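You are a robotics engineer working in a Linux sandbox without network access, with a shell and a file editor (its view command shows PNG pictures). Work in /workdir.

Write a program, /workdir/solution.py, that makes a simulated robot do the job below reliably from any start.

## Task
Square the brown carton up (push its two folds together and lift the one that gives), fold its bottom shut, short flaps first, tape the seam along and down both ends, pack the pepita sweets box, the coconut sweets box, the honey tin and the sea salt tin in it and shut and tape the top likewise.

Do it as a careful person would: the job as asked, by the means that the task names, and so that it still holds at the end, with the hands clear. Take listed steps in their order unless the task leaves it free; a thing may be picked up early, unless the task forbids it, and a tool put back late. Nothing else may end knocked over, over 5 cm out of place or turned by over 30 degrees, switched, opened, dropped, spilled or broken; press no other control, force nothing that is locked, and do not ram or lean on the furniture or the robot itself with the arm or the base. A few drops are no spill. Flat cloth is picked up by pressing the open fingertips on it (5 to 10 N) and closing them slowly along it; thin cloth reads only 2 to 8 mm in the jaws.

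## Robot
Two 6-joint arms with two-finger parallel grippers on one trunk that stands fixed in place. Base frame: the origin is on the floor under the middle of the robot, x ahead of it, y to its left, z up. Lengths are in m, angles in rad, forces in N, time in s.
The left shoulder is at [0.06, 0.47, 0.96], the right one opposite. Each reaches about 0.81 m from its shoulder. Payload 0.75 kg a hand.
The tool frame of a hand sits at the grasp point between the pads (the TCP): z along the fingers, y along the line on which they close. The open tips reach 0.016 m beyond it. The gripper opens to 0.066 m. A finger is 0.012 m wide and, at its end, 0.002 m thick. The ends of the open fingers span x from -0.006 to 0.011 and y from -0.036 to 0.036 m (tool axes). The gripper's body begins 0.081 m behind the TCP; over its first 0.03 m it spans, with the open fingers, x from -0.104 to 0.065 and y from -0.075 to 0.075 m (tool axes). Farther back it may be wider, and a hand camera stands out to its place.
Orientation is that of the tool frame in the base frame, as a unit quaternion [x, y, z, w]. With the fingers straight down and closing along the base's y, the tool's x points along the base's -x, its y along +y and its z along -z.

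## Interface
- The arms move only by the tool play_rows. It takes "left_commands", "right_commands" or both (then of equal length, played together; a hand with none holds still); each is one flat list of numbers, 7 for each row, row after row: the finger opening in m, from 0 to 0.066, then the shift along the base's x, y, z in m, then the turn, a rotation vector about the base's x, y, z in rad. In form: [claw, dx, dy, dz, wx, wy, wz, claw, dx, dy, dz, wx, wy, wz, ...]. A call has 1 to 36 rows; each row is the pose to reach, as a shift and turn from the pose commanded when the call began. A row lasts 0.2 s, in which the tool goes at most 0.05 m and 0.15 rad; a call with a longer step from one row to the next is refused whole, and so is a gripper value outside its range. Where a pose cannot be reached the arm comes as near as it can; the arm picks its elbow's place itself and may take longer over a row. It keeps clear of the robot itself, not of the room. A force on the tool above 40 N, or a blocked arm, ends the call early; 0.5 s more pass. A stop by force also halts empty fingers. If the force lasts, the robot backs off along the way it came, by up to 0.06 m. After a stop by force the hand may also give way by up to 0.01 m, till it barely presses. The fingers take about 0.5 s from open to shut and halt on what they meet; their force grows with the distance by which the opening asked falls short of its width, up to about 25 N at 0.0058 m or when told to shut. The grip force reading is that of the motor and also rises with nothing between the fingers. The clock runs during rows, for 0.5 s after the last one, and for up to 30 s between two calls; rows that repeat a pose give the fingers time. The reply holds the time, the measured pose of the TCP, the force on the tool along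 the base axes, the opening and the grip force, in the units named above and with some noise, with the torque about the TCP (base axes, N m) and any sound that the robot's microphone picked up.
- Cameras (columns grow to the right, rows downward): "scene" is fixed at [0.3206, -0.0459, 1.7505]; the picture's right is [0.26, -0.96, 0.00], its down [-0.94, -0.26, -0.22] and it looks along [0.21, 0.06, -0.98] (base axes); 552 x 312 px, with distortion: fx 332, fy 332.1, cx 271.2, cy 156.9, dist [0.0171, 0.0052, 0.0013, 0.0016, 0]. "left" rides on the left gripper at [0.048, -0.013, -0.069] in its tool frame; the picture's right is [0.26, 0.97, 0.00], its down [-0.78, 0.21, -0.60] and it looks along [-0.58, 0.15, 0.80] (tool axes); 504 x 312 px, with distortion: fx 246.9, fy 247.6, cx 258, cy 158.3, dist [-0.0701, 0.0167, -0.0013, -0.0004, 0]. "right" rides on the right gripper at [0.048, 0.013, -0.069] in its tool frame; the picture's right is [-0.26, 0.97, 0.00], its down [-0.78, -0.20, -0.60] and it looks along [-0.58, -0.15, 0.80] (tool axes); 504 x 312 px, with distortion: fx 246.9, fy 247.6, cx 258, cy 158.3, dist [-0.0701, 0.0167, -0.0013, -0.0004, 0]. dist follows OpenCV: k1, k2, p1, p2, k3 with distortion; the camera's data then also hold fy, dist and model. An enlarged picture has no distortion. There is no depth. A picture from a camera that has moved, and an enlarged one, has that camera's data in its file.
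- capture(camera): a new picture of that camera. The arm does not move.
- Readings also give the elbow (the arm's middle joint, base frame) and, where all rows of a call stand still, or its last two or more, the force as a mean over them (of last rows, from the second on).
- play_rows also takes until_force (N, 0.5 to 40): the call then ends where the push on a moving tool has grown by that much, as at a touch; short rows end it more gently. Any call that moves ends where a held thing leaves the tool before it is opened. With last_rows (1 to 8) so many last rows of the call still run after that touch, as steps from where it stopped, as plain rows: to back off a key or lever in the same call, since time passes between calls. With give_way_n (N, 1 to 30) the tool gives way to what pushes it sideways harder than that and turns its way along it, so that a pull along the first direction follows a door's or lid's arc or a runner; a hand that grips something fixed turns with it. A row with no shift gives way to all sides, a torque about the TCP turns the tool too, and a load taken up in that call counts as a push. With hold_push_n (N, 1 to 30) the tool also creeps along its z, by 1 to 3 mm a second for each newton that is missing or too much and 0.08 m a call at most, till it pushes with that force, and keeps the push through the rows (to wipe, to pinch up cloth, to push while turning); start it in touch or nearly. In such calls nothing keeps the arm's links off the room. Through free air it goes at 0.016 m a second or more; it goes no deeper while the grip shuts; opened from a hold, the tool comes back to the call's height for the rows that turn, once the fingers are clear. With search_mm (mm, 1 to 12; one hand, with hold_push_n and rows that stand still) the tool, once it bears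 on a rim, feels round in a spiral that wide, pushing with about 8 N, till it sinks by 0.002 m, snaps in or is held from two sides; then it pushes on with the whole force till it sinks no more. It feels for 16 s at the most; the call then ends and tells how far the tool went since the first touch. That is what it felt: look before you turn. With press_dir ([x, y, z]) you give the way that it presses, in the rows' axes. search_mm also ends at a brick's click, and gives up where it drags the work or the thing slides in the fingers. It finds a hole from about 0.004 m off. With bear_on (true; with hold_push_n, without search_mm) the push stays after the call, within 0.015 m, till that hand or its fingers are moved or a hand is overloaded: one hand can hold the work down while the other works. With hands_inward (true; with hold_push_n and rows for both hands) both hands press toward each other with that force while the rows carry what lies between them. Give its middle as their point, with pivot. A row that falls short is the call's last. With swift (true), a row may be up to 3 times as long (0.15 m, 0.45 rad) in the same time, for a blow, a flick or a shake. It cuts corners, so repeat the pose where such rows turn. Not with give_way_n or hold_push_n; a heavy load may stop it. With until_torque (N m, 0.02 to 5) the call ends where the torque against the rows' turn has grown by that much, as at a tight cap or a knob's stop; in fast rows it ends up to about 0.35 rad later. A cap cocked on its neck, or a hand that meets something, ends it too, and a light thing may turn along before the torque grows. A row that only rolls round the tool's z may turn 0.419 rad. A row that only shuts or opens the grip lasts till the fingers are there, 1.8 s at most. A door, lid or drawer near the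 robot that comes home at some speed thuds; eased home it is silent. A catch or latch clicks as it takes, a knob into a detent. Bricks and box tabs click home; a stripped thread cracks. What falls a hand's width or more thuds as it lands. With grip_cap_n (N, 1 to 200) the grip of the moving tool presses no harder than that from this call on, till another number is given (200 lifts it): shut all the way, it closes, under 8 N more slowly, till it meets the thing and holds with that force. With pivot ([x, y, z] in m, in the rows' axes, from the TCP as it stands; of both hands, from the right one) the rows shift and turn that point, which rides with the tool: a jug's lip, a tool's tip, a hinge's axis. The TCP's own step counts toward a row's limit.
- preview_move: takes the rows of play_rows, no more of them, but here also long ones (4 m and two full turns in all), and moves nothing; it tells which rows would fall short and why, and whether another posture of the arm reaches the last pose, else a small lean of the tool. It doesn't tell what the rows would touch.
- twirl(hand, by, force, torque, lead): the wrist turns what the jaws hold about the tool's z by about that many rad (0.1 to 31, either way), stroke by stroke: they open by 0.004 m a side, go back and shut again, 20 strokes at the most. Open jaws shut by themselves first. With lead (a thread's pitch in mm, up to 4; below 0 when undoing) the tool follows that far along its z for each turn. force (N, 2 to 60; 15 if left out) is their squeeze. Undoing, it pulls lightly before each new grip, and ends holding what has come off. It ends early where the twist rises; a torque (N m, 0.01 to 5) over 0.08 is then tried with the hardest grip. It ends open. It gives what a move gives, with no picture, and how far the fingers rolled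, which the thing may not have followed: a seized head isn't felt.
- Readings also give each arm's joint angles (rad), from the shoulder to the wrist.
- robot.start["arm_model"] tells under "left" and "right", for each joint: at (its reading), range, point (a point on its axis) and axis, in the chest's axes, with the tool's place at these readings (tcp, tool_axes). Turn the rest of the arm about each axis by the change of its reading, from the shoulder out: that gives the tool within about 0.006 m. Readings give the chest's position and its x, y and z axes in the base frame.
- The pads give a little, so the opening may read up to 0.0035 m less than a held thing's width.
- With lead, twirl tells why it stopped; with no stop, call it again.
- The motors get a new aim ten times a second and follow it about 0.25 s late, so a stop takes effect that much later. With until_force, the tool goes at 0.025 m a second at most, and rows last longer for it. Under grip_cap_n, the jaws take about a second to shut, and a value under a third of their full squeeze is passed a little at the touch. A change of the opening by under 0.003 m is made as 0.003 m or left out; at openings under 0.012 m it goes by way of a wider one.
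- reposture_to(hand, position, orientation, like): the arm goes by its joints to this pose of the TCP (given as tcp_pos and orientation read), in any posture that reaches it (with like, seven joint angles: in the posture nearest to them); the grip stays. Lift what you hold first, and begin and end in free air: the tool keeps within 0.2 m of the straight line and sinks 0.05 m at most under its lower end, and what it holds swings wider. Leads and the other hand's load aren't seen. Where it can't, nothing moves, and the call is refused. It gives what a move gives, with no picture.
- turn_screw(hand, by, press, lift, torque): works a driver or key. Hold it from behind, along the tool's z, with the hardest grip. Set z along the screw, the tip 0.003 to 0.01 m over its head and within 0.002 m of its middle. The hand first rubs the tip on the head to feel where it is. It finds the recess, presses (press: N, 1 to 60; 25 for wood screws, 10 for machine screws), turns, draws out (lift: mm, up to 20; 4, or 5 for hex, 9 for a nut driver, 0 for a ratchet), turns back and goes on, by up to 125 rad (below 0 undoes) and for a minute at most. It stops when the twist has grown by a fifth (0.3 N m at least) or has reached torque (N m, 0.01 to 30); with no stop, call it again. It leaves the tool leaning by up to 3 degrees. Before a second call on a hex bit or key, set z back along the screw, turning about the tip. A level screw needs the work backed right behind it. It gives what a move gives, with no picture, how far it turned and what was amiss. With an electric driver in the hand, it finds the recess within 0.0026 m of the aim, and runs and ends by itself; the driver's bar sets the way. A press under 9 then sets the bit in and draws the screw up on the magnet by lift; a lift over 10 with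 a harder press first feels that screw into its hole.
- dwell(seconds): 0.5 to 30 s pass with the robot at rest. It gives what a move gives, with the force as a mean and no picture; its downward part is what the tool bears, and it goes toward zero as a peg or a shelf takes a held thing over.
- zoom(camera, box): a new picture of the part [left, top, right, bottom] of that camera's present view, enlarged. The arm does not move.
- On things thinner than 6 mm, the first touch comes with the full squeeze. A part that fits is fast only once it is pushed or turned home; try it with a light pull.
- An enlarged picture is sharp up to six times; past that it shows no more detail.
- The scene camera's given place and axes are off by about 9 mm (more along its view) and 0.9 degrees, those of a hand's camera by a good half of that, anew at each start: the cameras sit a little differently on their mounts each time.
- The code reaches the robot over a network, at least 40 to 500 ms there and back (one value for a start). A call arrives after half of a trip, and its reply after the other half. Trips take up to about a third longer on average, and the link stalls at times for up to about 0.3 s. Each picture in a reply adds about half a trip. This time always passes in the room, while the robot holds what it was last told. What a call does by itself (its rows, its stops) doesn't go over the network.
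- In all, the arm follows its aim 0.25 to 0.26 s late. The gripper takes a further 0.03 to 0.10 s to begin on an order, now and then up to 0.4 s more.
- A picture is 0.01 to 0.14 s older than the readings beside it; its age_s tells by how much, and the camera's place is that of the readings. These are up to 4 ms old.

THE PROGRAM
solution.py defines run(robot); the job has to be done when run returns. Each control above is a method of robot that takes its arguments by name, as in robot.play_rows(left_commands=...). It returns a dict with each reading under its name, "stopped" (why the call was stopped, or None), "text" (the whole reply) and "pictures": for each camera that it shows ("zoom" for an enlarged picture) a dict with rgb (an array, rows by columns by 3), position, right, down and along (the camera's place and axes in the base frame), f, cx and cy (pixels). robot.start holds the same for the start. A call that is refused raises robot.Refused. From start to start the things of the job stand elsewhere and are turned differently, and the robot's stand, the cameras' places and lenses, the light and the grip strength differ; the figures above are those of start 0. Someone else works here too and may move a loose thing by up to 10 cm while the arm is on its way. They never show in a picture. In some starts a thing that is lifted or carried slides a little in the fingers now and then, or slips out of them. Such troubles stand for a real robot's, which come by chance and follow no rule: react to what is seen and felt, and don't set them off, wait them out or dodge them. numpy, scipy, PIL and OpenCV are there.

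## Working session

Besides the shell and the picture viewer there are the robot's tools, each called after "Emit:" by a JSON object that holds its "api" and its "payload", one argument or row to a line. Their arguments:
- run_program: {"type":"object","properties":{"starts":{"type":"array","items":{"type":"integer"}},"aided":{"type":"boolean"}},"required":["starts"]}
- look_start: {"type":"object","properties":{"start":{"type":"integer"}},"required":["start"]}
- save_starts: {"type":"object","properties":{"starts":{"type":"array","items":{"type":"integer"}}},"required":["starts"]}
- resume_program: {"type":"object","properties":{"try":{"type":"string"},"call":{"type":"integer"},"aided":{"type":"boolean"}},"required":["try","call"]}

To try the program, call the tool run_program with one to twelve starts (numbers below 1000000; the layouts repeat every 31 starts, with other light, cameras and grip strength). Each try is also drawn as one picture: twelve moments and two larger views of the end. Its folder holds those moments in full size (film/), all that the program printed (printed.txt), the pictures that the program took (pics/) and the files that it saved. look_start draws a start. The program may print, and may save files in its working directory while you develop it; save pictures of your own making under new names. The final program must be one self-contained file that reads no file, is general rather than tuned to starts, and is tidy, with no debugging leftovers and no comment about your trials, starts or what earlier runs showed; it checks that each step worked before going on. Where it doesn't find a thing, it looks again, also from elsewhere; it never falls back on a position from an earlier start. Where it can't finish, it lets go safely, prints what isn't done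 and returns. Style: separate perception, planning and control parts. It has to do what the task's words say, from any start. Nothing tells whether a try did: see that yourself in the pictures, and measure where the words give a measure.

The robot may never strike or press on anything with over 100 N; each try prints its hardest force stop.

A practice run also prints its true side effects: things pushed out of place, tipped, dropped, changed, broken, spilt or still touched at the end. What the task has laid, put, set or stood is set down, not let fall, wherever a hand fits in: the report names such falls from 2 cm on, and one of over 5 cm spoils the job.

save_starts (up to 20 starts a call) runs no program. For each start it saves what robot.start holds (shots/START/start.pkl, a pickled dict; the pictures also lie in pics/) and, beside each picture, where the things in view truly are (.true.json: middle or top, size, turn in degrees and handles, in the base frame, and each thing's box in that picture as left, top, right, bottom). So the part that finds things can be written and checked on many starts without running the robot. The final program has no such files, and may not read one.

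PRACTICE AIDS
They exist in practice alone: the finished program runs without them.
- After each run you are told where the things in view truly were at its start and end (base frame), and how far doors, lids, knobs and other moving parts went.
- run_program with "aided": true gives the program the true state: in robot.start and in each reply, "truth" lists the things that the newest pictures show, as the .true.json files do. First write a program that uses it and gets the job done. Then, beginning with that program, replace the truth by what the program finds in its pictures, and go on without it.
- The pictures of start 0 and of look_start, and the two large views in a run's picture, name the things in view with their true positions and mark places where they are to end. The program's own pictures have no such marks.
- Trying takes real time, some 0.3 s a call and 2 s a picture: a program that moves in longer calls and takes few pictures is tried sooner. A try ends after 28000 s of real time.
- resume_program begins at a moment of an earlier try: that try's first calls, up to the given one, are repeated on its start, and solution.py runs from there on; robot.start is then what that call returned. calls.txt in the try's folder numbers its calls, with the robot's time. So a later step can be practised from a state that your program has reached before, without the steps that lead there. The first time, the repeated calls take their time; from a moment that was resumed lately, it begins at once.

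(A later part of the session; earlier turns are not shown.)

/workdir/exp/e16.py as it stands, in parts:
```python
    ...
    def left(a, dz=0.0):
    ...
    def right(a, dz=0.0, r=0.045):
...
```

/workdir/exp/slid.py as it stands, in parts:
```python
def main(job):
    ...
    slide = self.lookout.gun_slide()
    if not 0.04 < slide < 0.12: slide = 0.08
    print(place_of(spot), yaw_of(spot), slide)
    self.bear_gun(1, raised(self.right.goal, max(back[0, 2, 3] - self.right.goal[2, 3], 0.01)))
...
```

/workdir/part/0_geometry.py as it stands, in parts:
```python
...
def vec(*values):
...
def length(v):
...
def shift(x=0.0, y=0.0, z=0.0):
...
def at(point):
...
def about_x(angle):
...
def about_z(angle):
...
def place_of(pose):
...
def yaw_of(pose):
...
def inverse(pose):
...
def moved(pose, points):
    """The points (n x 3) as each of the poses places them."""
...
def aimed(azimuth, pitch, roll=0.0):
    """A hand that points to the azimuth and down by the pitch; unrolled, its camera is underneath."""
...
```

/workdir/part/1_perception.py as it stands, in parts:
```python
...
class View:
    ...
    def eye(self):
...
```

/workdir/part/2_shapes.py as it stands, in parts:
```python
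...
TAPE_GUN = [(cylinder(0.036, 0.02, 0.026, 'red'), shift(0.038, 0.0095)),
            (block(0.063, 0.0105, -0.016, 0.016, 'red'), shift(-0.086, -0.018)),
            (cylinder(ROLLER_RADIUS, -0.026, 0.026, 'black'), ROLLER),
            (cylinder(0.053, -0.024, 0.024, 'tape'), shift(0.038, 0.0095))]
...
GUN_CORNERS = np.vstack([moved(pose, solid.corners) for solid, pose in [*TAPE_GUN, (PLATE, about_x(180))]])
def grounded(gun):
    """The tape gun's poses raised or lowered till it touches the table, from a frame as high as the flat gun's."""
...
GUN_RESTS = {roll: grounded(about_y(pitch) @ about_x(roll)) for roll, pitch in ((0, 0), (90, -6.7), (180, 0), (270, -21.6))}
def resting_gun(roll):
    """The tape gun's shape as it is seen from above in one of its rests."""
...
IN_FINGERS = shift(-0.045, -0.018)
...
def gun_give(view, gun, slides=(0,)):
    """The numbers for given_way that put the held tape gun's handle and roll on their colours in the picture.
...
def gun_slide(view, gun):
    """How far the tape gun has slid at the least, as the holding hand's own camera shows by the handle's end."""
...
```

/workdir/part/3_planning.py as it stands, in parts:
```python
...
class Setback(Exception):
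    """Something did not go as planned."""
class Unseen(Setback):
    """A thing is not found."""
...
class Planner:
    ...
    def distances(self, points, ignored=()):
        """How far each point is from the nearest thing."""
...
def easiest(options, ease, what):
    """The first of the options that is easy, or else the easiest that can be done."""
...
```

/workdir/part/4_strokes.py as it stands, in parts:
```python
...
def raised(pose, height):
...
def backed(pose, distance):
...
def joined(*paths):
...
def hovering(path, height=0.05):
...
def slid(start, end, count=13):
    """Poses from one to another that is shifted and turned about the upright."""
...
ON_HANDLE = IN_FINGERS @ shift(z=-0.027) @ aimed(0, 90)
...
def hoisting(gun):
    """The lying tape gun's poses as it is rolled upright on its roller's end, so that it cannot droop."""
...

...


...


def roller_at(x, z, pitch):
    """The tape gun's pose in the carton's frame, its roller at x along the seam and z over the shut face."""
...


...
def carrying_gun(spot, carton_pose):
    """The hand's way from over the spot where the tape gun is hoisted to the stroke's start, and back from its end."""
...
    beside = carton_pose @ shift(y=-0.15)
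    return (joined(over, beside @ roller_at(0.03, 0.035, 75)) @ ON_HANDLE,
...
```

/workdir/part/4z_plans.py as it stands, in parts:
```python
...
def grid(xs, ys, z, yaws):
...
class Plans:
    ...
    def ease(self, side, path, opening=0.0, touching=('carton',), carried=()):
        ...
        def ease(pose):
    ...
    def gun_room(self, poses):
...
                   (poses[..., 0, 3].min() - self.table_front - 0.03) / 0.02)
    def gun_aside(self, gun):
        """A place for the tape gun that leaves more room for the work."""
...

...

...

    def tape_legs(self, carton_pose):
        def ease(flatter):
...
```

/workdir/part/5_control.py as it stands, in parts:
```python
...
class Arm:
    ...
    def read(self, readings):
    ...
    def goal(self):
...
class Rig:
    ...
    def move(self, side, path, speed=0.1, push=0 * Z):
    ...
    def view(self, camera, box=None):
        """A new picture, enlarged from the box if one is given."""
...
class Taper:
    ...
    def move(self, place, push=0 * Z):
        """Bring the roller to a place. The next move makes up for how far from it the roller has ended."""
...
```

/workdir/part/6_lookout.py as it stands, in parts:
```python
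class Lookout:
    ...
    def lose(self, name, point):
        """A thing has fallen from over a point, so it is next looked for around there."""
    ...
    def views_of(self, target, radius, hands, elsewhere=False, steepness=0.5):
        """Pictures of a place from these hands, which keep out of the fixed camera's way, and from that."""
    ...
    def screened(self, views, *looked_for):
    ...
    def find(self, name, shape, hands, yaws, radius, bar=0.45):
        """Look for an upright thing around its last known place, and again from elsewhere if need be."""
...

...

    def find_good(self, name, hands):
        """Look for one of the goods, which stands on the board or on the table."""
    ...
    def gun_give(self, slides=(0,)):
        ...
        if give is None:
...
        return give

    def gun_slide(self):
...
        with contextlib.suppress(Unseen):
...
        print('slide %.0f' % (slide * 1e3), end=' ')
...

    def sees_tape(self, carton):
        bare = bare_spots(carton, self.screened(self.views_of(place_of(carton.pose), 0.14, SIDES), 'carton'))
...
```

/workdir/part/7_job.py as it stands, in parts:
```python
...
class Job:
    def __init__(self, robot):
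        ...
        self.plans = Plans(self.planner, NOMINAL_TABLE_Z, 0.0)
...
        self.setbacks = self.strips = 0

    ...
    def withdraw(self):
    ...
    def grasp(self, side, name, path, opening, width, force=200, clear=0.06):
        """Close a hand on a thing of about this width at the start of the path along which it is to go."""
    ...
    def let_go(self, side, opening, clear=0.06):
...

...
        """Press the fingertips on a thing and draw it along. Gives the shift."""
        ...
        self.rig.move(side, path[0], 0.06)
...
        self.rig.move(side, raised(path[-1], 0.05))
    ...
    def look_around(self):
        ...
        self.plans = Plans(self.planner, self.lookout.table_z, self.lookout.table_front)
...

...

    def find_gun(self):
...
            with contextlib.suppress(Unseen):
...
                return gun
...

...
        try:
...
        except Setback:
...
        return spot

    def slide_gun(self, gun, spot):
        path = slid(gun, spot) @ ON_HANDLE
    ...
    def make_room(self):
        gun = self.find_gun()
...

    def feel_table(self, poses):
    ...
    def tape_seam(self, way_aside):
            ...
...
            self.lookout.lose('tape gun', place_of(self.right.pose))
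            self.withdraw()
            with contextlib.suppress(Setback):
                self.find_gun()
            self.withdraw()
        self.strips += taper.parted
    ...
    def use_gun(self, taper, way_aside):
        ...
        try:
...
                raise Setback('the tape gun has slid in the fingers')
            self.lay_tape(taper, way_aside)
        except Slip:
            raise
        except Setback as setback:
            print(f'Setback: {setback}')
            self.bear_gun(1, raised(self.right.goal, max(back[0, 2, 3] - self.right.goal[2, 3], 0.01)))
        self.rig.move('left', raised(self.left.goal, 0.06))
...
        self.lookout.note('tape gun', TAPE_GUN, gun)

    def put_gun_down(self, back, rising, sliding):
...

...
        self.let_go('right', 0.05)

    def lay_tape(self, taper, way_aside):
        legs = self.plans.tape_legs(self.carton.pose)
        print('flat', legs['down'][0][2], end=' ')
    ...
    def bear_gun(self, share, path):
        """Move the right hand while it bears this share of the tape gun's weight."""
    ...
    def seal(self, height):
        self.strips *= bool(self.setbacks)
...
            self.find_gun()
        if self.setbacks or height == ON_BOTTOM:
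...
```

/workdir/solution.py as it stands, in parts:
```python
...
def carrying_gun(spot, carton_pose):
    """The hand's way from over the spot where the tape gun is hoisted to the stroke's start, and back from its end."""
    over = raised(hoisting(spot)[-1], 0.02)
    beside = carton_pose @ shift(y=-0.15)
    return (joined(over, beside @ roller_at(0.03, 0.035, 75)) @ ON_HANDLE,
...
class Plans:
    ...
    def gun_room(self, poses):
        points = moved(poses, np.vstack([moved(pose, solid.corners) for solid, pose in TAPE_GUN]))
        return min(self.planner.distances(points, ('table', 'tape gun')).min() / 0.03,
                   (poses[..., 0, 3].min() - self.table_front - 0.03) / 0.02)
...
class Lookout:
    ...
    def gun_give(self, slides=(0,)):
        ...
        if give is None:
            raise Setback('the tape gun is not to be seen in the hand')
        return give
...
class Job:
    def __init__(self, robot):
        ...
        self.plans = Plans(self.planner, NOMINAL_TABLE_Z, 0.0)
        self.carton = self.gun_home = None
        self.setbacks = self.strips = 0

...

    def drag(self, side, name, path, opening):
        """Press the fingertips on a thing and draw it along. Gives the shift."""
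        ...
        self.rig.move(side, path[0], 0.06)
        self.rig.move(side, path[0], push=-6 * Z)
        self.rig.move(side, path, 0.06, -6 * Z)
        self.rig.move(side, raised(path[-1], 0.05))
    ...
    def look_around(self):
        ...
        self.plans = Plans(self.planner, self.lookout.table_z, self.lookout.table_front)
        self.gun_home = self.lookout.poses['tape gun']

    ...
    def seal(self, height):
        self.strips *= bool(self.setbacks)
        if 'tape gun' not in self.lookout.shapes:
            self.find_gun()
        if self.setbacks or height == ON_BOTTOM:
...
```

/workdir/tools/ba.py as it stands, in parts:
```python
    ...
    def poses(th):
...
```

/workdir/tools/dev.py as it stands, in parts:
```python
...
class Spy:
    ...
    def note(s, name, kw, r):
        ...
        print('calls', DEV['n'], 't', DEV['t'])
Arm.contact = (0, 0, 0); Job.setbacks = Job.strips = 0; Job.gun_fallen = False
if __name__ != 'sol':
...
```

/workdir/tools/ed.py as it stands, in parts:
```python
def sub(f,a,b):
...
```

```bash
cd /workdir; cat > /tmp/e.py <<'E'
exec(open('/workdir/tools/ed.py').read())
sub('4','''def roller_at(x, z, pitch):''','''# For each of the tape gun's rests: by how much it may be rolled on, so that it tips over toward its plate.
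TIPPING = {0: [0], 90: [-50, -42], 180: [82, 75], 270: [50, 42]}


def righting(gun, roll, spot, tip, hand):
    """A hand's path as it holds the handle of a tape gun in one of its rests, slides it to a spot and tips it."""
    rest = GUN_RESTS[roll]
    hold = inverse(rest) @ at(place_of(rest @ IN_FINGERS) - vec(0.015, 0, 0.012)) @ hand
    return joined(slid(gun, spot) @ rest, spot @ grounded(about_x(np.linspace(0, tip, 7)) @ rest)) @ hold


def roller_at(x, z, pitch):''')
sub('4',"""    over = raised(hoisting(spot)[-1], 0.02)
""","""    over = raised(hoisting(spot)[-1], 0.05)
""")
sub('4z',"""        points = moved(poses, np.vstack([moved(pose, solid.corners) for solid, pose in TAPE_GUN]))
        return min(self.planner.distances(points, ('table', 'tape gun')).min() / 0.03,""",
"""        return min(self.planner.distances(moved(poses, GUN_CORNERS), ('table', 'tape gun')).min() / 0.03,""")
sub('4z','''    def tape_legs(self, carton_pose):''','''    def righting_gun(self, gun, roll, place):
        """The spot near its place to which a fallen tape gun is slid by its handle, and the right hand's path."""
        spots = grid(place[0, 3] + vec(0, -0.04, 0.04), place[1, 3] + vec(0, 0.04, -0.04), gun[2, 3], (0, -15, 15))
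        return easiest(((spot, righting(gun, roll, spot, tip, aimed(0, pitch, turn))) for spot in spots
                        if self.gun_room(slid(gun, spot)[3:] @ GUN_RESTS[roll]) > 0
                        for tip in TIPPING[roll] for pitch in (90, 70, 110, 50) for turn in (0, 180)),
                       lambda way: 2 * self.ease('right', joined(backed(way[1][0], 0.06), way[1]), 0.04, ['tape gun']),
                       'take the tape gun by its handle')

    def drawing_gun(self, gun, roll, place):
        """The right hand's path as it presses on a fallen tape gun and draws it toward its place."""
        resting = gun @ GUN_RESTS[roll]
        top = np.r_[place_of(resting @ TAPE_GUN[0][1])[:2], moved(resting, GUN_CORNERS)[:, 2].max()]
        outward, onward = (math.degrees(math.atan2(way[1], way[0])) for way in (
            top - place_of(self.planner.arms['right'].kinematics.mount), place_of(place - gun)))
        steps = [at(0.1 * about_z(onward + aside)[:3, 0]) for aside in (0, 30, -30, 60, -60)]
        return easiest([joined(np.eye(4), step) @ at(top) @ aimed(outward, pitch) for step in steps
                        if self.gun_room(step @ resting) > 0 for pitch in range(70, 10, -10)],
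                       lambda path: 2 * self.ease('right', hovering(path), 0.035, ['tape gun']), 'get at the tape gun')

    def tape_legs(self, carton_pose):''')
sub('6','''    def find_good(self, name, hands):''','''    def find_fallen_gun(self, place):
        """Look for the tape gun in each of its rests, from afar and then closely. Gives its upright frame and its roll."""
        last = place_of(self.poses['tape gun'])
        for point in (last, place_of(place), last + 0.22 * X):
            for radius, step in ((0.3, 0.02), (0.06, 0.01)):
                views = self.screened(self.views_of(point, 0.14 + radius / 2, ['right']), 'tape gun')
                found = {roll: located(resting_gun(roll), views, point, radius, range(0, 360, 15), step) for roll in GUN_RESTS}
                roll = max(found, key=lambda one: found[one][1])
                pose, match = found[roll]
                point = place_of(pose)
                print('fallen', roll, point, '%.0f' % yaw_of(pose), ['%.2f' % f[1] for f in found.values()])
            corners = moved(pose @ GUN_RESTS[roll], GUN_CORNERS)
            if match > 0.3 and self.planner.distances(corners, ('table', 'tape gun')).min() > -0.001:
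                self.note('tape gun', resting_gun(roll), pose)
                return pose, roll
        raise Unseen('the tape gun is not to be seen')

    def find_good(self, name, hands):''')
between('6','    def gun_slide(self):','    def sees_tape','''    def gun_slide(self):
        """How far the tape gun has slid along its handle, if that is more than it gives anyway."""
        slide = gun_slide(self.rig.view('right'), self.rig.arms['right'].pose @ inverse(ON_HANDLE))
        with contextlib.suppress(Unseen):
            slide = max(slide, self.gun_give(np.arange(0, 0.11, 0.02))[2])
        print('slide %.0f' % (slide * 1e3), end=' ')
        return slide * (slide > 0.035)

''')
sub('6',"raise Setback('the tape gun is not to be seen in the hand')","raise Unseen('the tape gun is not to be seen in the hand')")
sub('7',"self.carton = self.gun_home = None\n","self.carton = self.gun_home = self.gun_place = None\n        self.gun_fallen = False\n")
sub('7',"def drag(self, side, name, path, opening):","def drag(self, side, name, path, opening, force=6):")
sub('7',"""push=-6 * Z)
        self.rig.move(side, path, 0.06, -6 * Z)""","""push=-force * Z)
        self.rig.move(side, path, 0.06, -force * Z)""")
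between('7',"    def find_gun(self):","    def slide_gun",'''    def find_gun(self):
        """The tape gun's pose. If it has fallen, it is first brought back to its place and onto its plate."""
        if not self.gun_fallen:
            with contextlib.suppress(Unseen):
                return self.lookout.find('tape gun', TAPE_GUN, ['right'], range(0, 360, 10), 0.17, 0.44)
        self.gun_fallen = True
        for _ in range(7):
            gun, roll = self.lookout.find_fallen_gun(self.gun_place)
            if not roll and length(place_of(gun - self.gun_place)) < 0.1 and abs(yaw_of(gun)) < 30:
                self.gun_fallen = False
                return gun
            self.lookout.note('tape gun', resting_gun(roll), self.fetch_gun(gun, roll))
        raise Setback('the tape gun cannot be set right')

    def fetch_gun(self, gun, roll):
        """Slide and tip a fallen tape gun by its handle, or draw it nearer if that is out of reach. Gives where to."""
        try:
            spot, path = self.plans.righting_gun(gun, roll, self.gun_place)
        except Setback:
            return self.drag('right', 'tape gun', self.plans.drawing_gun(gun, roll, self.gun_place), 0.035, 10) @ gun
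        self.grasp('right', 'tape gun', path, 0.052, 0.034 if roll % 180 else 0.024)
        self.rig.move('right', path, 0.06)
        self.let_go('right', 0.052)
        return spot

''')
sub('7',"""        gun = self.find_gun()
        self.slide_gun(gun, self.plans.gun_aside(gun))
""","""        gun = self.find_gun()
        self.gun_place = self.plans.gun_aside(gun)
        self.slide_gun(gun, self.gun_place)
""")
sub('7',"self.gun_home = self.lookout.poses['tape gun']","self.gun_home = self.gun_place = self.lookout.poses['tape gun']")
sub('7',"""            self.lookout.lose('tape gun', place_of(self.right.pose))
            self.withdraw()
            with contextlib.suppress(Unseen):
                self.find_gun()
""","""            self.gun_fallen = True
            self.lookout.lose('tape gun', place_of(self.right.pose))
            self.withdraw()
            with contextlib.suppress(Setback):
                self.find_gun()
            self.withdraw()
""")
between('7',"        slide = 0.0\n        try:","    def lay_tape",'''        try:
            if self.lookout.gun_slide():
                raise Setback('the tape gun has slid in the fingers')
            self.lay_tape(taper, way_aside)
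        except Slip:
            raise
        except Setback as setback:
            print(f'Setback: {setback}')
            self.bear_gun(1, raised(self.right.goal, max(back[0, 2, 3] - self.right.goal[2, 3], 0.01)))
        self.rig.move('left', raised(self.left.goal, 0.06))
        self.put_gun_down(back, rising, sliding)
        self.lookout.note('tape gun', TAPE_GUN, gun)

    def put_gun_down(self, back, rising, sliding):
        def slide():
            return inverse(ON_HANDLE) @ shift(-self.lookout.gun_slide()) @ ON_HANDLE

        self.bear_gun(1, back @ slide())
        lying = joined(rising[::-1], sliding[::-1]) @ slide()
        self.bear_gun(1, lying[0])
        self.bear_gun(0.4, lying[1:len(rising) - 1])
        self.bear_gun(0, lying[len(rising) - 1:])
        self.let_go('right', 0.05)

''')
sub('7',"""        if 'tape gun' not in self.lookout.shapes:
""","""        if self.gun_fallen:
""")
E
python3 /tmp/e.py; sed -i 's/Job.setbacks = Job.strips = 0/Job.setbacks = Job.strips = 0; Job.gun_fallen = False/' tools/dev.py; cat tools/dry; sed -n 1,200p tools/mock.py | head -80
```

```text
#!/usr/bin/env python3
"""dry START... -- run solution.py on a kinematic mock; perception returns what is expected"""
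import sys, os, signal, glob, json, pickle
signal.alarm(560)
G = dict(__name__='sol', glob=glob, json=json, os=os); exec(compile(open('/workdir/solution.py').read(), 'solution.py', 'exec'), G)
exec(open('/workdir/tools/world.py').read().split('\n', 1)[1], G); exec(open('/workdir/tools/mock.py').read(), G)
os.makedirs('/tmp/dry', exist_ok=True); os.chdir('/tmp/dry')
for st in sys.argv[1:]:
    print('--', st, end=' '); G['DEV'].update(log=[], marks={}); G['DEV'].pop('job', 0); G['run'](G['Mock'](int(st)))
class Mock:
    class Refused(Exception): pass
    def __init__(s, st):
        s.st = st; s.start = pickle.load(open('/workdir/shots/%d/start.pkl' % (st % 20), 'rb')); s.r = dict(s.start, stopped=None, heard='rip'); s.t = 0
        s.r['truth'] = json.load(open('/workdir/shots/3/pics/000_scene.true.json'))['things']; s.held = {k: 0 for k in SIDES}
    def out(s):
        for k, a in DEV['job'].rig.arms.items():
            s.r[k + '_joint angles'] = np.insert(a.goal_q, 2, 0)
            if a.opening > s.held[k]: s.held[k] = 0
            s.r[k + '_grip_width'] = max(a.opening, s.held[k])
        return dict(s.r, t=round(s.t))
    def play_rows(s, **kw):
        for k in SIDES:
            if k + '_commands' in kw:
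                rows = np.reshape(kw[k + '_commands'], (-1, 7)); assert np.isfinite(rows).all() and 0 <= rows[0, 0] <= OPEN
                f = sys._getframe()
                while f and f.f_code.co_name != 'grasp': f = f.f_back
                if f and rows[0, 0] == 0: s.held[k] = f.f_locals['width'] - .002
        s.t += .7 + .2 * len(rows); return s.out()
    def reposture_to(s, **kw): s.t += 2.5; return s.out()
    def dwell(s, seconds): s.t += seconds; return s.out()
    def capture(s, camera): s.t += 1; return dict(pictures=s.start['pictures'])
    def zoom(s, camera, box): s.t += 1; return dict(pictures=dict(zoom=s.start['pictures'][camera]))
def calibrated(views): return Calibration(), None, 0
Lookout.take_stock = lambda self, *a: furnish(self, self.rig.robot.r.st)
def located(shape, views, around, *a, **k): return sys._getframe(1).f_locals['last'], 1
def measured_carton(expected, *a): return expected, 1
Lookout.confirm = lambda *a: None
def state(tag=''): pass
def compare(tag=''): print(tag[0], end='')

def print(*a, **k):
    if sys._getframe(1).f_code.co_name not in ('press', 'roll', 'feel_top', 'line_up', 'sees_tape', 'cut', 'square_up', 'find_carton'): __import__('builtins').print(*a, **k)
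def goods(*a): pass
Lookout.find_packed = Lookout.forget
Lookout.gun_give = lambda *a: np.zeros(5); Taper.bearing = lambda *a: (20, .1)
def bare_spots(*a): return 0
Lookout.gun_slide = lambda *a: 0
```

```bash
cd /workdir; ls; wc -l part/*.py; ls runs | tail -8; ls exp tools
```

```text
__pycache__
backup
exp
part
pics
runs
shots
solution.py
src
start0
tools
   193 part/0_geometry.py
   224 part/1_perception.py
   375 part/2_shapes.py
   168 part/3_planning.py
   331 part/4_strokes.py
   241 part/4z_plans.py
   294 part/5_control.py
   202 part/6_lookout.py
   525 part/7_job.py
  2553 total
083_start13
083_start15
084_start10
084_start16
084_start17
084_start9
085_start10
086_start16
exp:
e1.py
e10.py
e11.py
e12.py
e13.py
e14.py
e15.py
e16.py
e17.py
e18.py
e19.py
e2.py
e20.py
e21.py
e22.py
e23.py
e3.py
e4.py
e5.py
e6.py
e7.py
e8.py
e9.py
f1.py
f2.py
g.py
gunlib.py
h1.py
h2.py
h3.py
h4.py
p1.py
s7.py
slid.py
t1.py
t2.py

tools:
ba.py
dev.py
dry
dryall
dryr
ed.py
fine.py
fit.py
from
gundata.py
gundetail.py
gunforce.py
gunsum.py
guntrace.py
guny.py
last
lib.py
mk
mock.py
mont.py
nearwall.py
pk.py
slides.py
tapes.py
trace.py
unroll.py
util.py
world.py
```

```bash
cd /workdir; cat part/7_job.py
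```

```text
# ======================================================================================================
# The job
# ======================================================================================================

TRIES = 5


class Job:
    def __init__(self, robot):
        self.rig = Rig(robot)
        self.planner = Planner(self.rig.arms)
        self.lookout = Lookout(self.rig, self.planner)
        self.left, self.right = self.rig.arms.values()
        self.plans = Plans(self.planner, NOMINAL_TABLE_Z, 0.0)
        self.carton = self.gun_home = self.gun_place = None
        self.gun_fallen = False
        self.setbacks = self.strips = 0

    def attempt(self, step, *arguments):
        """Do a step. After a setback the hands withdraw, and the step begins again from what is seen then."""
        for self.setbacks in range(TRIES):
            try:
                step(*arguments)
                return True
            except Setback as setback:
                print(f'Setback: {setback}')
                self.withdraw()
        return False

    def withdraw(self):
        for side, arm in self.rig.arms.items():
            with contextlib.suppress(Setback):
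                if arm.width > arm.opening + 0.0005:
                    self.rig.grip(side, min(arm.width + 0.02, OPEN))
                arm.hold_nothing()
                self.rig.move(side, self.plans.retreat(side, arm.goal, arm.opening), 0.06)
            with contextlib.suppress(Setback):
                self.lookout.go(side, RESTING)

    def approach(self, side, path, opening, touching=('carton',)):
        """Bring a hand to the start of a path, in a posture from which it can follow all of it."""
        ease, q = self.planner.rated(side, path, opening, touching)
        if ease < -0.3:
            raise Setback(f'the {side} hand has no room or reach')
        self.rig.arms[side].opening = opening
        self.lookout.go(side, q)

    def grasp(self, side, name, path, opening, width, force=200, clear=0.06):
        """Close a hand on a thing of about this width at the start of the path along which it is to go."""
        self.approach(side, joined(backed(path[0], clear), path), opening, [name, 'carton'])
        self.rig.move(side, backed(path[0], 0.8 * clear))
        self.rig.settle(side)
        self.lookout.confirm(name, [side])
        self.rig.move(side, path[0], 0.06)
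        self.rig.settle(side)
        if name in GOODS:
            self.lookout.confirm(name, [side])
        self.rig.grip(side, 0, force)
        if abs(self.rig.arms[side].width + 0.002 - width) > 0.005:
            raise Setback(f'the {side} hand has missed the {name}')

    def let_go(self, side, opening, clear=0.06):
        self.rig.grip(side, opening)
        self.rig.move(side, backed(self.rig.arms[side].goal, clear))

    def drag(self, side, name, path, opening, force=6):
        """Press the fingertips on a thing and draw it along. Gives the shift."""
        self.approach(side, hovering(path), opening, [name])
        self.lookout.confirm(name, [side])
        self.rig.move(side, path[0], 0.06)
        self.rig.move(side, path[0], push=-force * Z)
        self.rig.move(side, path, 0.06, -force * Z)
        self.rig.move(side, raised(path[-1], 0.05))
        return path[-1] @ inverse(path[0])

    def squeeze(self, paths, force, speed=0.05):
        """Lead both hands along their paths while they push toward each other. Gives their distance."""
        toward = unit(place_of(joined(paths['right'])[-1] - joined(paths['left'])[-1]))
        self.rig.follow(paths, speed, {'left': force * toward, 'right': -force * toward})
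        return length(place_of(self.left.pose - self.right.pose))

    def look_around(self):
        self.lookout.survey()
        self.plans = Plans(self.planner, self.lookout.table_z, self.lookout.table_front)
        self.gun_home = self.gun_place = self.lookout.poses['tape gun']

    def find_carton(self, *how, **options):
        self.lookout.note('carton', self.carton.shape, self.carton.pose)
        self.carton = self.lookout.find_carton(self.carton, *how, **options)

    def find_gun(self):
        """The tape gun's pose. If it has fallen, it is first brought back to its place and onto its plate."""
        if not self.gun_fallen:
            with contextlib.suppress(Unseen):
                return self.lookout.find('tape gun', TAPE_GUN, ['right'], range(0, 360, 10), 0.17, 0.44)
        self.gun_fallen = True
        for _ in range(7):
            gun, roll = self.lookout.find_fallen_gun(self.gun_place)
            if not roll and length(place_of(gun - self.gun_place)) < 0.1 and abs(yaw_of(gun)) < 30:
                self.gun_fallen = False
                return gun
            self.lookout.note('tape gun', resting_gun(roll), self.fetch_gun(gun, roll))
        raise Setback('the tape gun cannot be set right')

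    def fetch_gun(self, gun, roll):
        """Slide and tip a fallen tape gun by its handle, or draw it nearer if that is out of reach. Gives where to."""
        try:
            spot, path = self.plans.righting_gun(gun, roll, self.gun_place)
        except Setback:
            return self.drag('right', 'tape gun', self.plans.drawing_gun(gun, roll, self.gun_place), 0.035, 10) @ gun
        self.grasp('right', 'tape gun', path, 0.052, 0.034 if roll % 180 else 0.024)
        self.rig.move('right', path, 0.06)
        self.let_go('right', 0.052)
        return spot

    def slide_gun(self, gun, spot):
        path = slid(gun, spot) @ ON_HANDLE
        self.grasp('right', 'tape gun', path, 0.05, 0.024)
        self.rig.move('right', path)
        self.let_go('right', 0.05)
        self.lookout.note('tape gun', TAPE_GUN, spot)

    def make_room(self):
        gun = self.find_gun()
        self.gun_place = self.plans.gun_aside(gun)
        self.slide_gun(gun, self.gun_place)

    def feel_table(self, poses):
        """How much higher than expected each hand, with its closed tips, finds the table under its pose."""
        level = self.lookout.table_z + 0.0012
        down = {side: raised(pose, level - 0.002 - pose[2, 3]) for side, pose in poses.items()}
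        self.rig.follow(down, 0.05)
        self.rig.follow(down, pushes=dict.fromkeys(poses, -5 * Z))
        return {side: self.rig.arms[side].pose[2, 3] - level for side in poses}

    def square_up(self):
        flat = self.lookout.find('carton', FLAT_CARTON, SIDES, range(-45, 46, 6), 0.2)
        drag = self.plans.dragging_flat(flat)
        if drag is not None:
            self.lookout.note('carton', FLAT_CARTON, self.drag('right', 'carton', drag, OPEN) @ flat)
            flat = self.lookout.find('carton', FLAT_CARTON, SIDES, range(-45, 46, 6), 0.2)
        bed, holds = self.plans.squaring(flat, self.plans.work_pose(ON_FLAPS))
        for side in SIDES:
            self.approach(side, squaring(side, holds[side], flat, bed), 0)
        self.lookout.confirm('carton', [])
        mark('folds')
        lifts = self.feel_table({side: flat @ in_fold(side, holds[side][0], gap=0.014) for side in SIDES})
        lifts['right'] += (0, -0.0015, 0.0015)[self.setbacks % 3]

        def folds(wall, gap=0.0):
            return {side: raised(flat @ in_fold(side, holds[side][0], wall, gap=gap), lifts[side]) for side in SIDES}

        for gap in (0.009, 0.005):
            self.rig.follow(folds(2, gap), 0.03)
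            self.rig.settle(*SIDES, tolerance=0.0007)
        misses = dict.fromkeys(SIDES, 0.0)
        for _ in range(3):
            self.rig.follow({side: raised(path, -misses[side]) for side, path in folds(2, (0.005, -0.001)).items()}, 0.02)
            errors = {side: self.rig.arms[side].pose[2, 3] - pose[2, 3] for side, pose in folds(2).items()}
            print('seat', [round(float(e * 1e3), 1) for e in errors.values()], end=' ')
            if max(map(abs, errors.values())) < 0.0008:
                break
            misses = {side: misses[side] + 0.8 * errors[side] for side in SIDES}
        span = self.squeeze({side: raised(path, -misses[side]) for side, path in folds([2, 2, 2, 2.5]).items()}, 12)
        self.squeeze(folds(15), 12, 0.025)
        gain = span - self.squeeze(folds(30), 8)
        state('30 %.4f %.4f' % (span, gain))
        if not 0.004 < gain < 0.022:
            self.squeeze(folds([15, 3]), 8)
            self.squeeze(folds(2, 0.01), 0)
            raise Setback('the fold has not given')
        self.squeeze(folds([40, 50]), 4)
        self.squeeze(folds([60, 70, LIFTED]), 4)
        paths = {side: overbending(side, holds[side], flat, bed) for side in SIDES}
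        for i, force in enumerate((4, 4, 4, 2, 1, 0, 0)):
            self.squeeze({side: raised(paths[side][i], lifts[side]) for side in SIDES}, force, 0.07)
            if i == 2:
                self.rig.wait(12)
        self.rig.follow({side: backed(arm.goal, 0.04) for side, arm in self.rig.arms.items()})
        self.carton = Carton(bed @ LYING)

    def stand_up(self):
        standing = Carton(self.plans.work_pose(ON_FLAPS))
        self.find_carton(others=[standing] * bool(self.setbacks))
        if not self.carton.stands:
            lying, path = self.carton, self.plans.stand_up(self.carton, standing.pose)
            self.grasp('right', 'carton', path, 0.04, CARD, clear=0.045)
            self.rig.move('right', path, 0.08)
            state('up')
            self.let_go('right', 0.03, 0.045)
            self.carton = standing
            self.find_carton(others=[lying])
        if not self.carton.stands:
            raise Setback('the carton has fallen back')

    def begin(self, name):
        """Bring the hand that does a stroke over its start. Gives the rest of its path."""
        side, opening = STROKES[name][:2]
        path = self.carton.pose @ self.plans.stroke(name, self.carton.pose)
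        self.approach(side, path, opening)
        self.rig.settle(side)
        return path[1:]

    def bear_down(self, side, path, pushes):
        """Lead a hand that pushes on a flap through its poses, harder where it lags behind."""
        for pose, push in zip(path, pushes):
            for effort in (1, 1.35):
                self.rig.move(side, pose, 0.05, effort * (push if np.ndim(push) else -push * Z))
                lag = self.rig.arms[side].pose[2, 3] - pose[2, 3]
                if lag < 0.007:
                    break
            if lag > 0.016:
                raise Setback('a flap has jammed')

    def fold_long(self, flap, path):
        borne = np.array(RIGHT_FOLD)[:, :1] > self.carton.upper[flap] - 15 * (self.carton.upper[flap] < 15)
        self.bear_down(SIDES[flap == RIGHT], path, borne * LONG_PUSHES @ (self.carton.pose @ HINGES[flap])[:3, :3].T)
        self.note_flaps({flap: 90})

    def note_flaps(self, angles):
        self.carton = self.carton._replace(upper=tuple(angles.get(*item) for item in enumerate(self.carton.upper)))
        self.lookout.note('carton', self.carton.shape, self.carton.pose)

    def fold_short(self, flap, name):
        side, path = STROKES[name].side, self.begin(name)
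        self.lookout.confirm('carton', [])
        self.bear_down(side, path, SHORT_PUSHES)
        self.rig.move(side, easing_off(path))
        self.note_flaps({flap: 48})
        self.find_carton(SIDES, 0.05)
        compare('creased'); mark('creased')
        if self.carton.upper[flap] < 30:
            raise Setback(f'could not {name}')

    def nip_near_flap(self, deeper):
        """Bend the near flap so far into the carton that it springs back no farther than to shut."""
        path = raised(self.begin('nip the near flap'), -deeper)
        self.lookout.confirm('carton', ['right'])
        self.rig.move('right', path[:3], 0.06)
        self.bear_down('right', path[3:5], (4, 4))
        self.rig.settle('right', tolerance=0.002)
        self.rig.move('right', path[4], push=-2 * Z)
        self.rig.grip('right', 0.017)
        self.rig.wait(6)
        state('nipped %.4f' % self.right.width)
        self.rig.grip('right', ASTRIDE)
        self.rig.move('right', raised(path[4], 0.1))
        self.note_flaps({NEAR: 90})
        self.find_carton(SIDES, 0.05)
        compare('nipped'); mark('nipped')

    def fold_short_flaps(self, height):
        for flap, name in ((FAR, 'fold the far flap'), (NEAR, 'fold the near flap')):
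            if self.carton.upper[flap] < 30:
                self.keep_in_reach(height)
                self.fold_short(flap, name)
        for deeper in (0, 0.004, 0.008, 0.012):
            if self.carton.upper[NEAR] < 85:
                self.keep_in_reach(height)
                self.nip_near_flap(deeper)
        if self.carton.upper[NEAR] < 84:
            raise Setback('the near flap does not stay down')
        self.keep_in_reach(height, late=True)

    def hold_far_flap(self):
        """The right hand brings the far flap down while the left backs the carton. Gives where it came from."""
        back, far = self.begin('back the carton'), self.begin('hold the far flap')
        start = self.right.goal
        self.lookout.confirm('carton', ['right'])
        self.rig.move('left', back, 0.05)
        self.bear_down('right', far, (0, 0, 1, 3, 4.5))
        self.rig.settle('right', tolerance=0.002)
        self.rig.move('left', backed(back[-1], 0.03))
        self.note_flaps({FAR: 95})
        return start

    def fold_long_flaps(self):
        """Fold the left flap onto the far one while that is held down, then the right flap, which then holds both."""
        way_out = self.hold_far_flap() if self.carton.upper[RIGHT] < 25 else None
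        left = self.begin('fold the left flap')
        if self.carton.upper[LEFT] < 33:
            self.fold_long(LEFT, left)
            self.rig.move('left', left[len(LEFT_FOLD):-5], 0.07)
        self.bear_down('left', left[-5:], (0, 0, 2, 4, 7))
        self.note_flaps({FAR: 90, LEFT: 90})
        state('locked')
        if way_out is not None:
            self.rig.move('right', joined(backed(self.right.goal, 0.04), raised(way_out, 0.01)))
        self.fold_long(RIGHT, self.begin('fold the right flap'))
        self.rig.follow({'left': raised(left[-1], 0.025), 'right': self.right.goal}, 0.04, {'right': -13 * Z})

    def hold_flaps(self):
        """The left hand takes over holding the long flaps shut. Gives its later way aside, in the carton's frame."""
        path = self.begin('hold the flaps')
        way_aside = inverse(self.carton.pose) @ path[1:]
        self.bear_down('left', path[:1], [4])
        self.rig.follow({'left': self.left.goal, 'right': self.right.goal}, pushes={'left': -14 * Z})
        self.rig.move('right', self.plans.retreat('right', self.right.goal, 0) if self.right.opening else
                      raised(self.right.goal, 0.06))
        state('held')
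        self.find_carton(['right'], 0.03)
        if min(self.carton.upper[LEFT::2]) < 68:
            raise Setback('a long flap has sprung open')
        return way_aside

    def tape_seam(self, way_aside):
        taper = Taper(self.lookout, self.carton.pose, (0, 0.005, -0.005)[self.setbacks % 3])
        try:
            self.use_gun(taper, self.carton.pose @ way_aside)
        except Slip:
            print('The tape gun has slipped from the hand.')
            self.gun_fallen = True
            self.lookout.lose('tape gun', place_of(self.right.pose))
            self.withdraw()
            with contextlib.suppress(Setback):
                self.find_gun()
            self.withdraw()
        self.strips += taper.parted
        if not taper.parted or not taper.unbroken and self.strips < 2:      # a second strip need only mend the first
            raise Setback('the strip of tape is not whole')
        self.find_carton()
        if not self.lookout.sees_tape(self.carton):
            raise Setback('the tape has gaps')

    def use_gun(self, taper, way_aside):
        """Take up the tape gun, lay a strip and put the gun down, the last also after a setback."""
        pose, gun = self.carton.pose, self.find_gun()
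        spot = self.plans.hoisting_spot(gun, pose)
        sliding, rising = slid(gun, spot) @ ON_HANDLE, hoisting(spot) @ ON_HANDLE
        there, back = carrying_gun(spot, pose)
        self.grasp('right', 'tape gun', joined(sliding, rising, there, pose @ taping(), back), 0.05, 0.024)
        self.lookout.forget('tape gun')
        self.rig.move('right', sliding)
        self.bear_gun(0.4, rising[:-1])
        self.bear_gun(1, joined(rising[-1], there))
        mark('hoisted')
        try:
            if self.lookout.gun_slide():
                raise Setback('the tape gun has slid in the fingers')
            self.lay_tape(taper, way_aside)
        except Slip:
            raise
        except Setback as setback:
            print(f'Setback: {setback}')
            self.bear_gun(1, raised(self.right.goal, max(back[0, 2, 3] - self.right.goal[2, 3], 0.01)))
        self.rig.move('left', raised(self.left.goal, 0.06))
        self.put_gun_down(back, rising, sliding)
        self.lookout.note('tape gun', TAPE_GUN, gun)

    def put_gun_down(self, back, rising, sliding):
        def slide():
            return inverse(ON_HANDLE) @ shift(-self.lookout.gun_slide()) @ ON_HANDLE

        self.bear_gun(1, back @ slide())
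        lying = joined(rising[::-1], sliding[::-1]) @ slide()
        self.bear_gun(1, lying[0])
        self.bear_gun(0.4, lying[1:len(rising) - 1])
        self.bear_gun(0, lying[len(rising) - 1:])
        self.let_go('right', 0.05)

    def lay_tape(self, taper, way_aside):
        legs = self.plans.tape_legs(self.carton.pose)
        print('flat', legs['down'][0][2], end=' ')
        taper.line_up(legs['beside'])
        taper.line_up(legs['to the far wall'], swivel=1.3)
        taper.roll(legs['up'], -X, 5.4)
        taper.line_up(legs['to the top'])
        taper.roll(legs['over'], -Z, 8.3)
        self.rig.move('left', self.left.goal)
        self.rig.move('left', way_aside, 0.06)
        taper.roll(legs['along'], -Z, 8.3)
        taper.roll_out(legs['to the edge'], 8.3)
        taper.line_up(legs['to the near wall'])
        taper.roll(legs['down'], X, 5.4)
        taper.cut(legs['cut'])
        taper.fly(legs['off'], joined_on=False)

    def put_gun_back(self):
        for _ in range(3):
            gun = self.find_gun()
            if length(place_of(gun - self.gun_home)) < 0.015 and abs(yaw_of(gun @ inverse(self.gun_home))) < 8:
                return
            self.slide_gun(gun, self.gun_home)
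        raise Setback('the tape gun is not in its place')

    def bear_gun(self, share, path):
        """Move the right hand while it bears this share of the tape gun's weight."""
        self.right.load, self.right.carried = [(6, share * GUN_MASS, GUN_BALANCE)], CARRIED_GUN if share else ()
        self.right.contact = place_of(inverse(ON_HANDLE) @ ROLLER) * bool(share)
        self.rig.move('right', path, 0.08)

    def turn_over(self):
        if self.setbacks:
            self.find_carton()
        if self.carton.lower == SHUT:
            return
        end, paths = self.plans.turning(self.carton.pose)
        for side, opening in zip(SIDES, (0, OPEN)):
            self.approach(side, joined(*paths[side]), opening)
        self.rig.follow({side: paths[side][0][1] for side in SIDES})
        self.rig.settle(*SIDES)
        self.lookout.confirm('carton', [])
        self.rig.follow({side: paths[side][0][2] for side in SIDES}, 0.04)
        span = self.squeeze({side: paths[side][0][[2, 2]] for side in SIDES}, 7)
        state('squeezed %.4f' % span)
        if self.squeeze({side: paths[side][1][:8] for side in SIDES}, 7, 0.07) < span - 0.015:
            raise Setback('the carton has slipped from between the hands')
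        state('turned %.4f' % length(place_of(self.left.pose - self.right.pose)))
        self.carton = Carton(end, lower=SHUT)
        self.squeeze({side: paths[side][1][8] for side in SIDES}, 7, 0.04)
        self.rig.follow({side: paths[side][1][9] for side in SIDES}, 0.05)
        self.rig.follow({side: paths[side][1][10] for side in SIDES})
        self.find_carton()

    def move_carton(self, end):
        path = self.plans.shifting(self.carton, end)
        self.grasp('right', 'carton', path, 0.04, CARD)
        self.rig.move('right', path, 0.07)
        self.rig.settle('right')
        self.let_go('right', 0.03)
        self.carton = self.carton._replace(pose=end)
        self.find_carton()
        compare('moved'); mark('moved')

    def move_for_packing(self):
        if self.setbacks:
            self.find_carton()
        self.move_carton(self.plans.packing_pose())

    def keep_in_reach(self, height, late=False):
        """Bring the carton to the best place for the work, unless it stands nearly as well."""
        ease = self.plans.work_ease(self.carton.pose, late)
        if ease < 0.3:
            best = self.plans.work_pose(height, late)
            if ease < 0.3 * self.plans.work_ease(best, late):
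                self.move_carton(best)

    def seal(self, height):
        self.strips *= bool(self.setbacks)
        if self.gun_fallen:
            self.find_gun()
        if self.setbacks or height == ON_BOTTOM:
            held = self.carton
            self.note_flaps({flap: min(held.upper[flap], SPRUNG) for flap in (LEFT, RIGHT)})
            self.find_carton(others=[held] * (held.upper != self.carton.upper))
        if max(self.carton.upper[LEFT::2]) < 25:
            self.fold_short_flaps(height)
        self.fold_long_flaps()
        mark('shut')
        self.tape_seam(self.hold_flaps())

    @contextlib.contextmanager
    def carrying(self, side, name, path):
        """Take one of the goods at the path's start. After a setback it is set down there again."""
        self.grasp(side, name, path, OPEN, np.ptp(GOODS[name].corners[:, 1]), 9 if name.endswith('box') else 16)
        arm = self.rig.arms[side]
        try:
            yield
        except Setback:
            if arm.width > 0.02:
                self.rig.move(side, joined(raised(arm.goal, path[1, 2, 3] - arm.goal[2, 3]), path[1::-1]), 0.06)
            raise

    def hand_over(self, name, pose):
        self.lookout.go('right', RESTING)
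        if not self.plans.grips(name, pose):
            self.lookout.note_good(name, self.drag('left', name, self.plans.dragging_box(name, pose), 0.035) @ pose)
            pose = self.lookout.find_good(name, ['left'])
        path = self.plans.handing_over(name, pose, self.carton.pose)
        with self.carrying('left', name, path):
            self.rig.move('left', path[:-1], 0.08)
            self.rig.move('left', path[-1], 0.05, -2 * Z)
        self.let_go('left', OPEN)
        self.lookout.note_good(name, path[-1] @ inverse(path[0]) @ pose)

    def put_in(self, name):
        self.lookout.go('left', RESTING)
        path = self.plans.pack(name, self.lookout.find_good(name, ['right']), self.carton.pose)
        with self.carrying('right', name, path):
            self.rig.move('right', path[:3], 0.08)
            self.rig.settle('right')
            self.lookout.confirm('carton', [])
            mark('over')
            self.bear_down('right', path[3:], (0, 0, 0, 0))
            self.rig.settle('right', tolerance=0.002)
        state('low %.4f' % self.right.width); goods(name)
        self.rig.grip('right', self.right.width + 0.01)
        self.rig.move('right', joined(raised(path[-1], 0.03), path[4:1:-1]))

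    def pack(self, name):
        if self.setbacks:
            self.find_carton()
        with contextlib.suppress(Unseen):      # what is not on the table any more may be in the carton
            pose = self.lookout.find_good(name, ['left'])
            if self.plans.within_reach(name, pose, self.carton.pose) < 0.4:
                self.hand_over(name, pose)
            self.put_in(name)
        self.find_carton(['right'], 0.03)
        self.lookout.find_packed(name)
        goods(name); mark(name)

    def steps(self):
        yield 'find the things', self.look_around
        yield 'make room', self.make_room
        yield 'square the carton up', self.square_up
        yield 'stand it up', self.stand_up
        yield 'shut and tape its bottom', self.seal, ON_FLAPS
        yield 'turn it over', self.turn_over
        yield 'move it to be packed', self.move_for_packing
        for name in SLOTS:
            yield f'pack the {name}', self.pack, name
        yield 'shut and tape its top', self.seal, ON_BOTTOM
        yield 'put the tape gun back', self.put_gun_back

    def run(self, first=0):
        steps = list(self.steps())[first:]
        while steps and self.attempt(*steps[0][1:]):
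            mark(steps[0][0]); compare(steps[0][0][:12])
            del steps[0]
        self.withdraw()
        print('Not done: ' + '; '.join(step[0] for step in steps) if steps else 'The carton is packed and taped shut.')


def run(robot):
    Job(robot).run()
```

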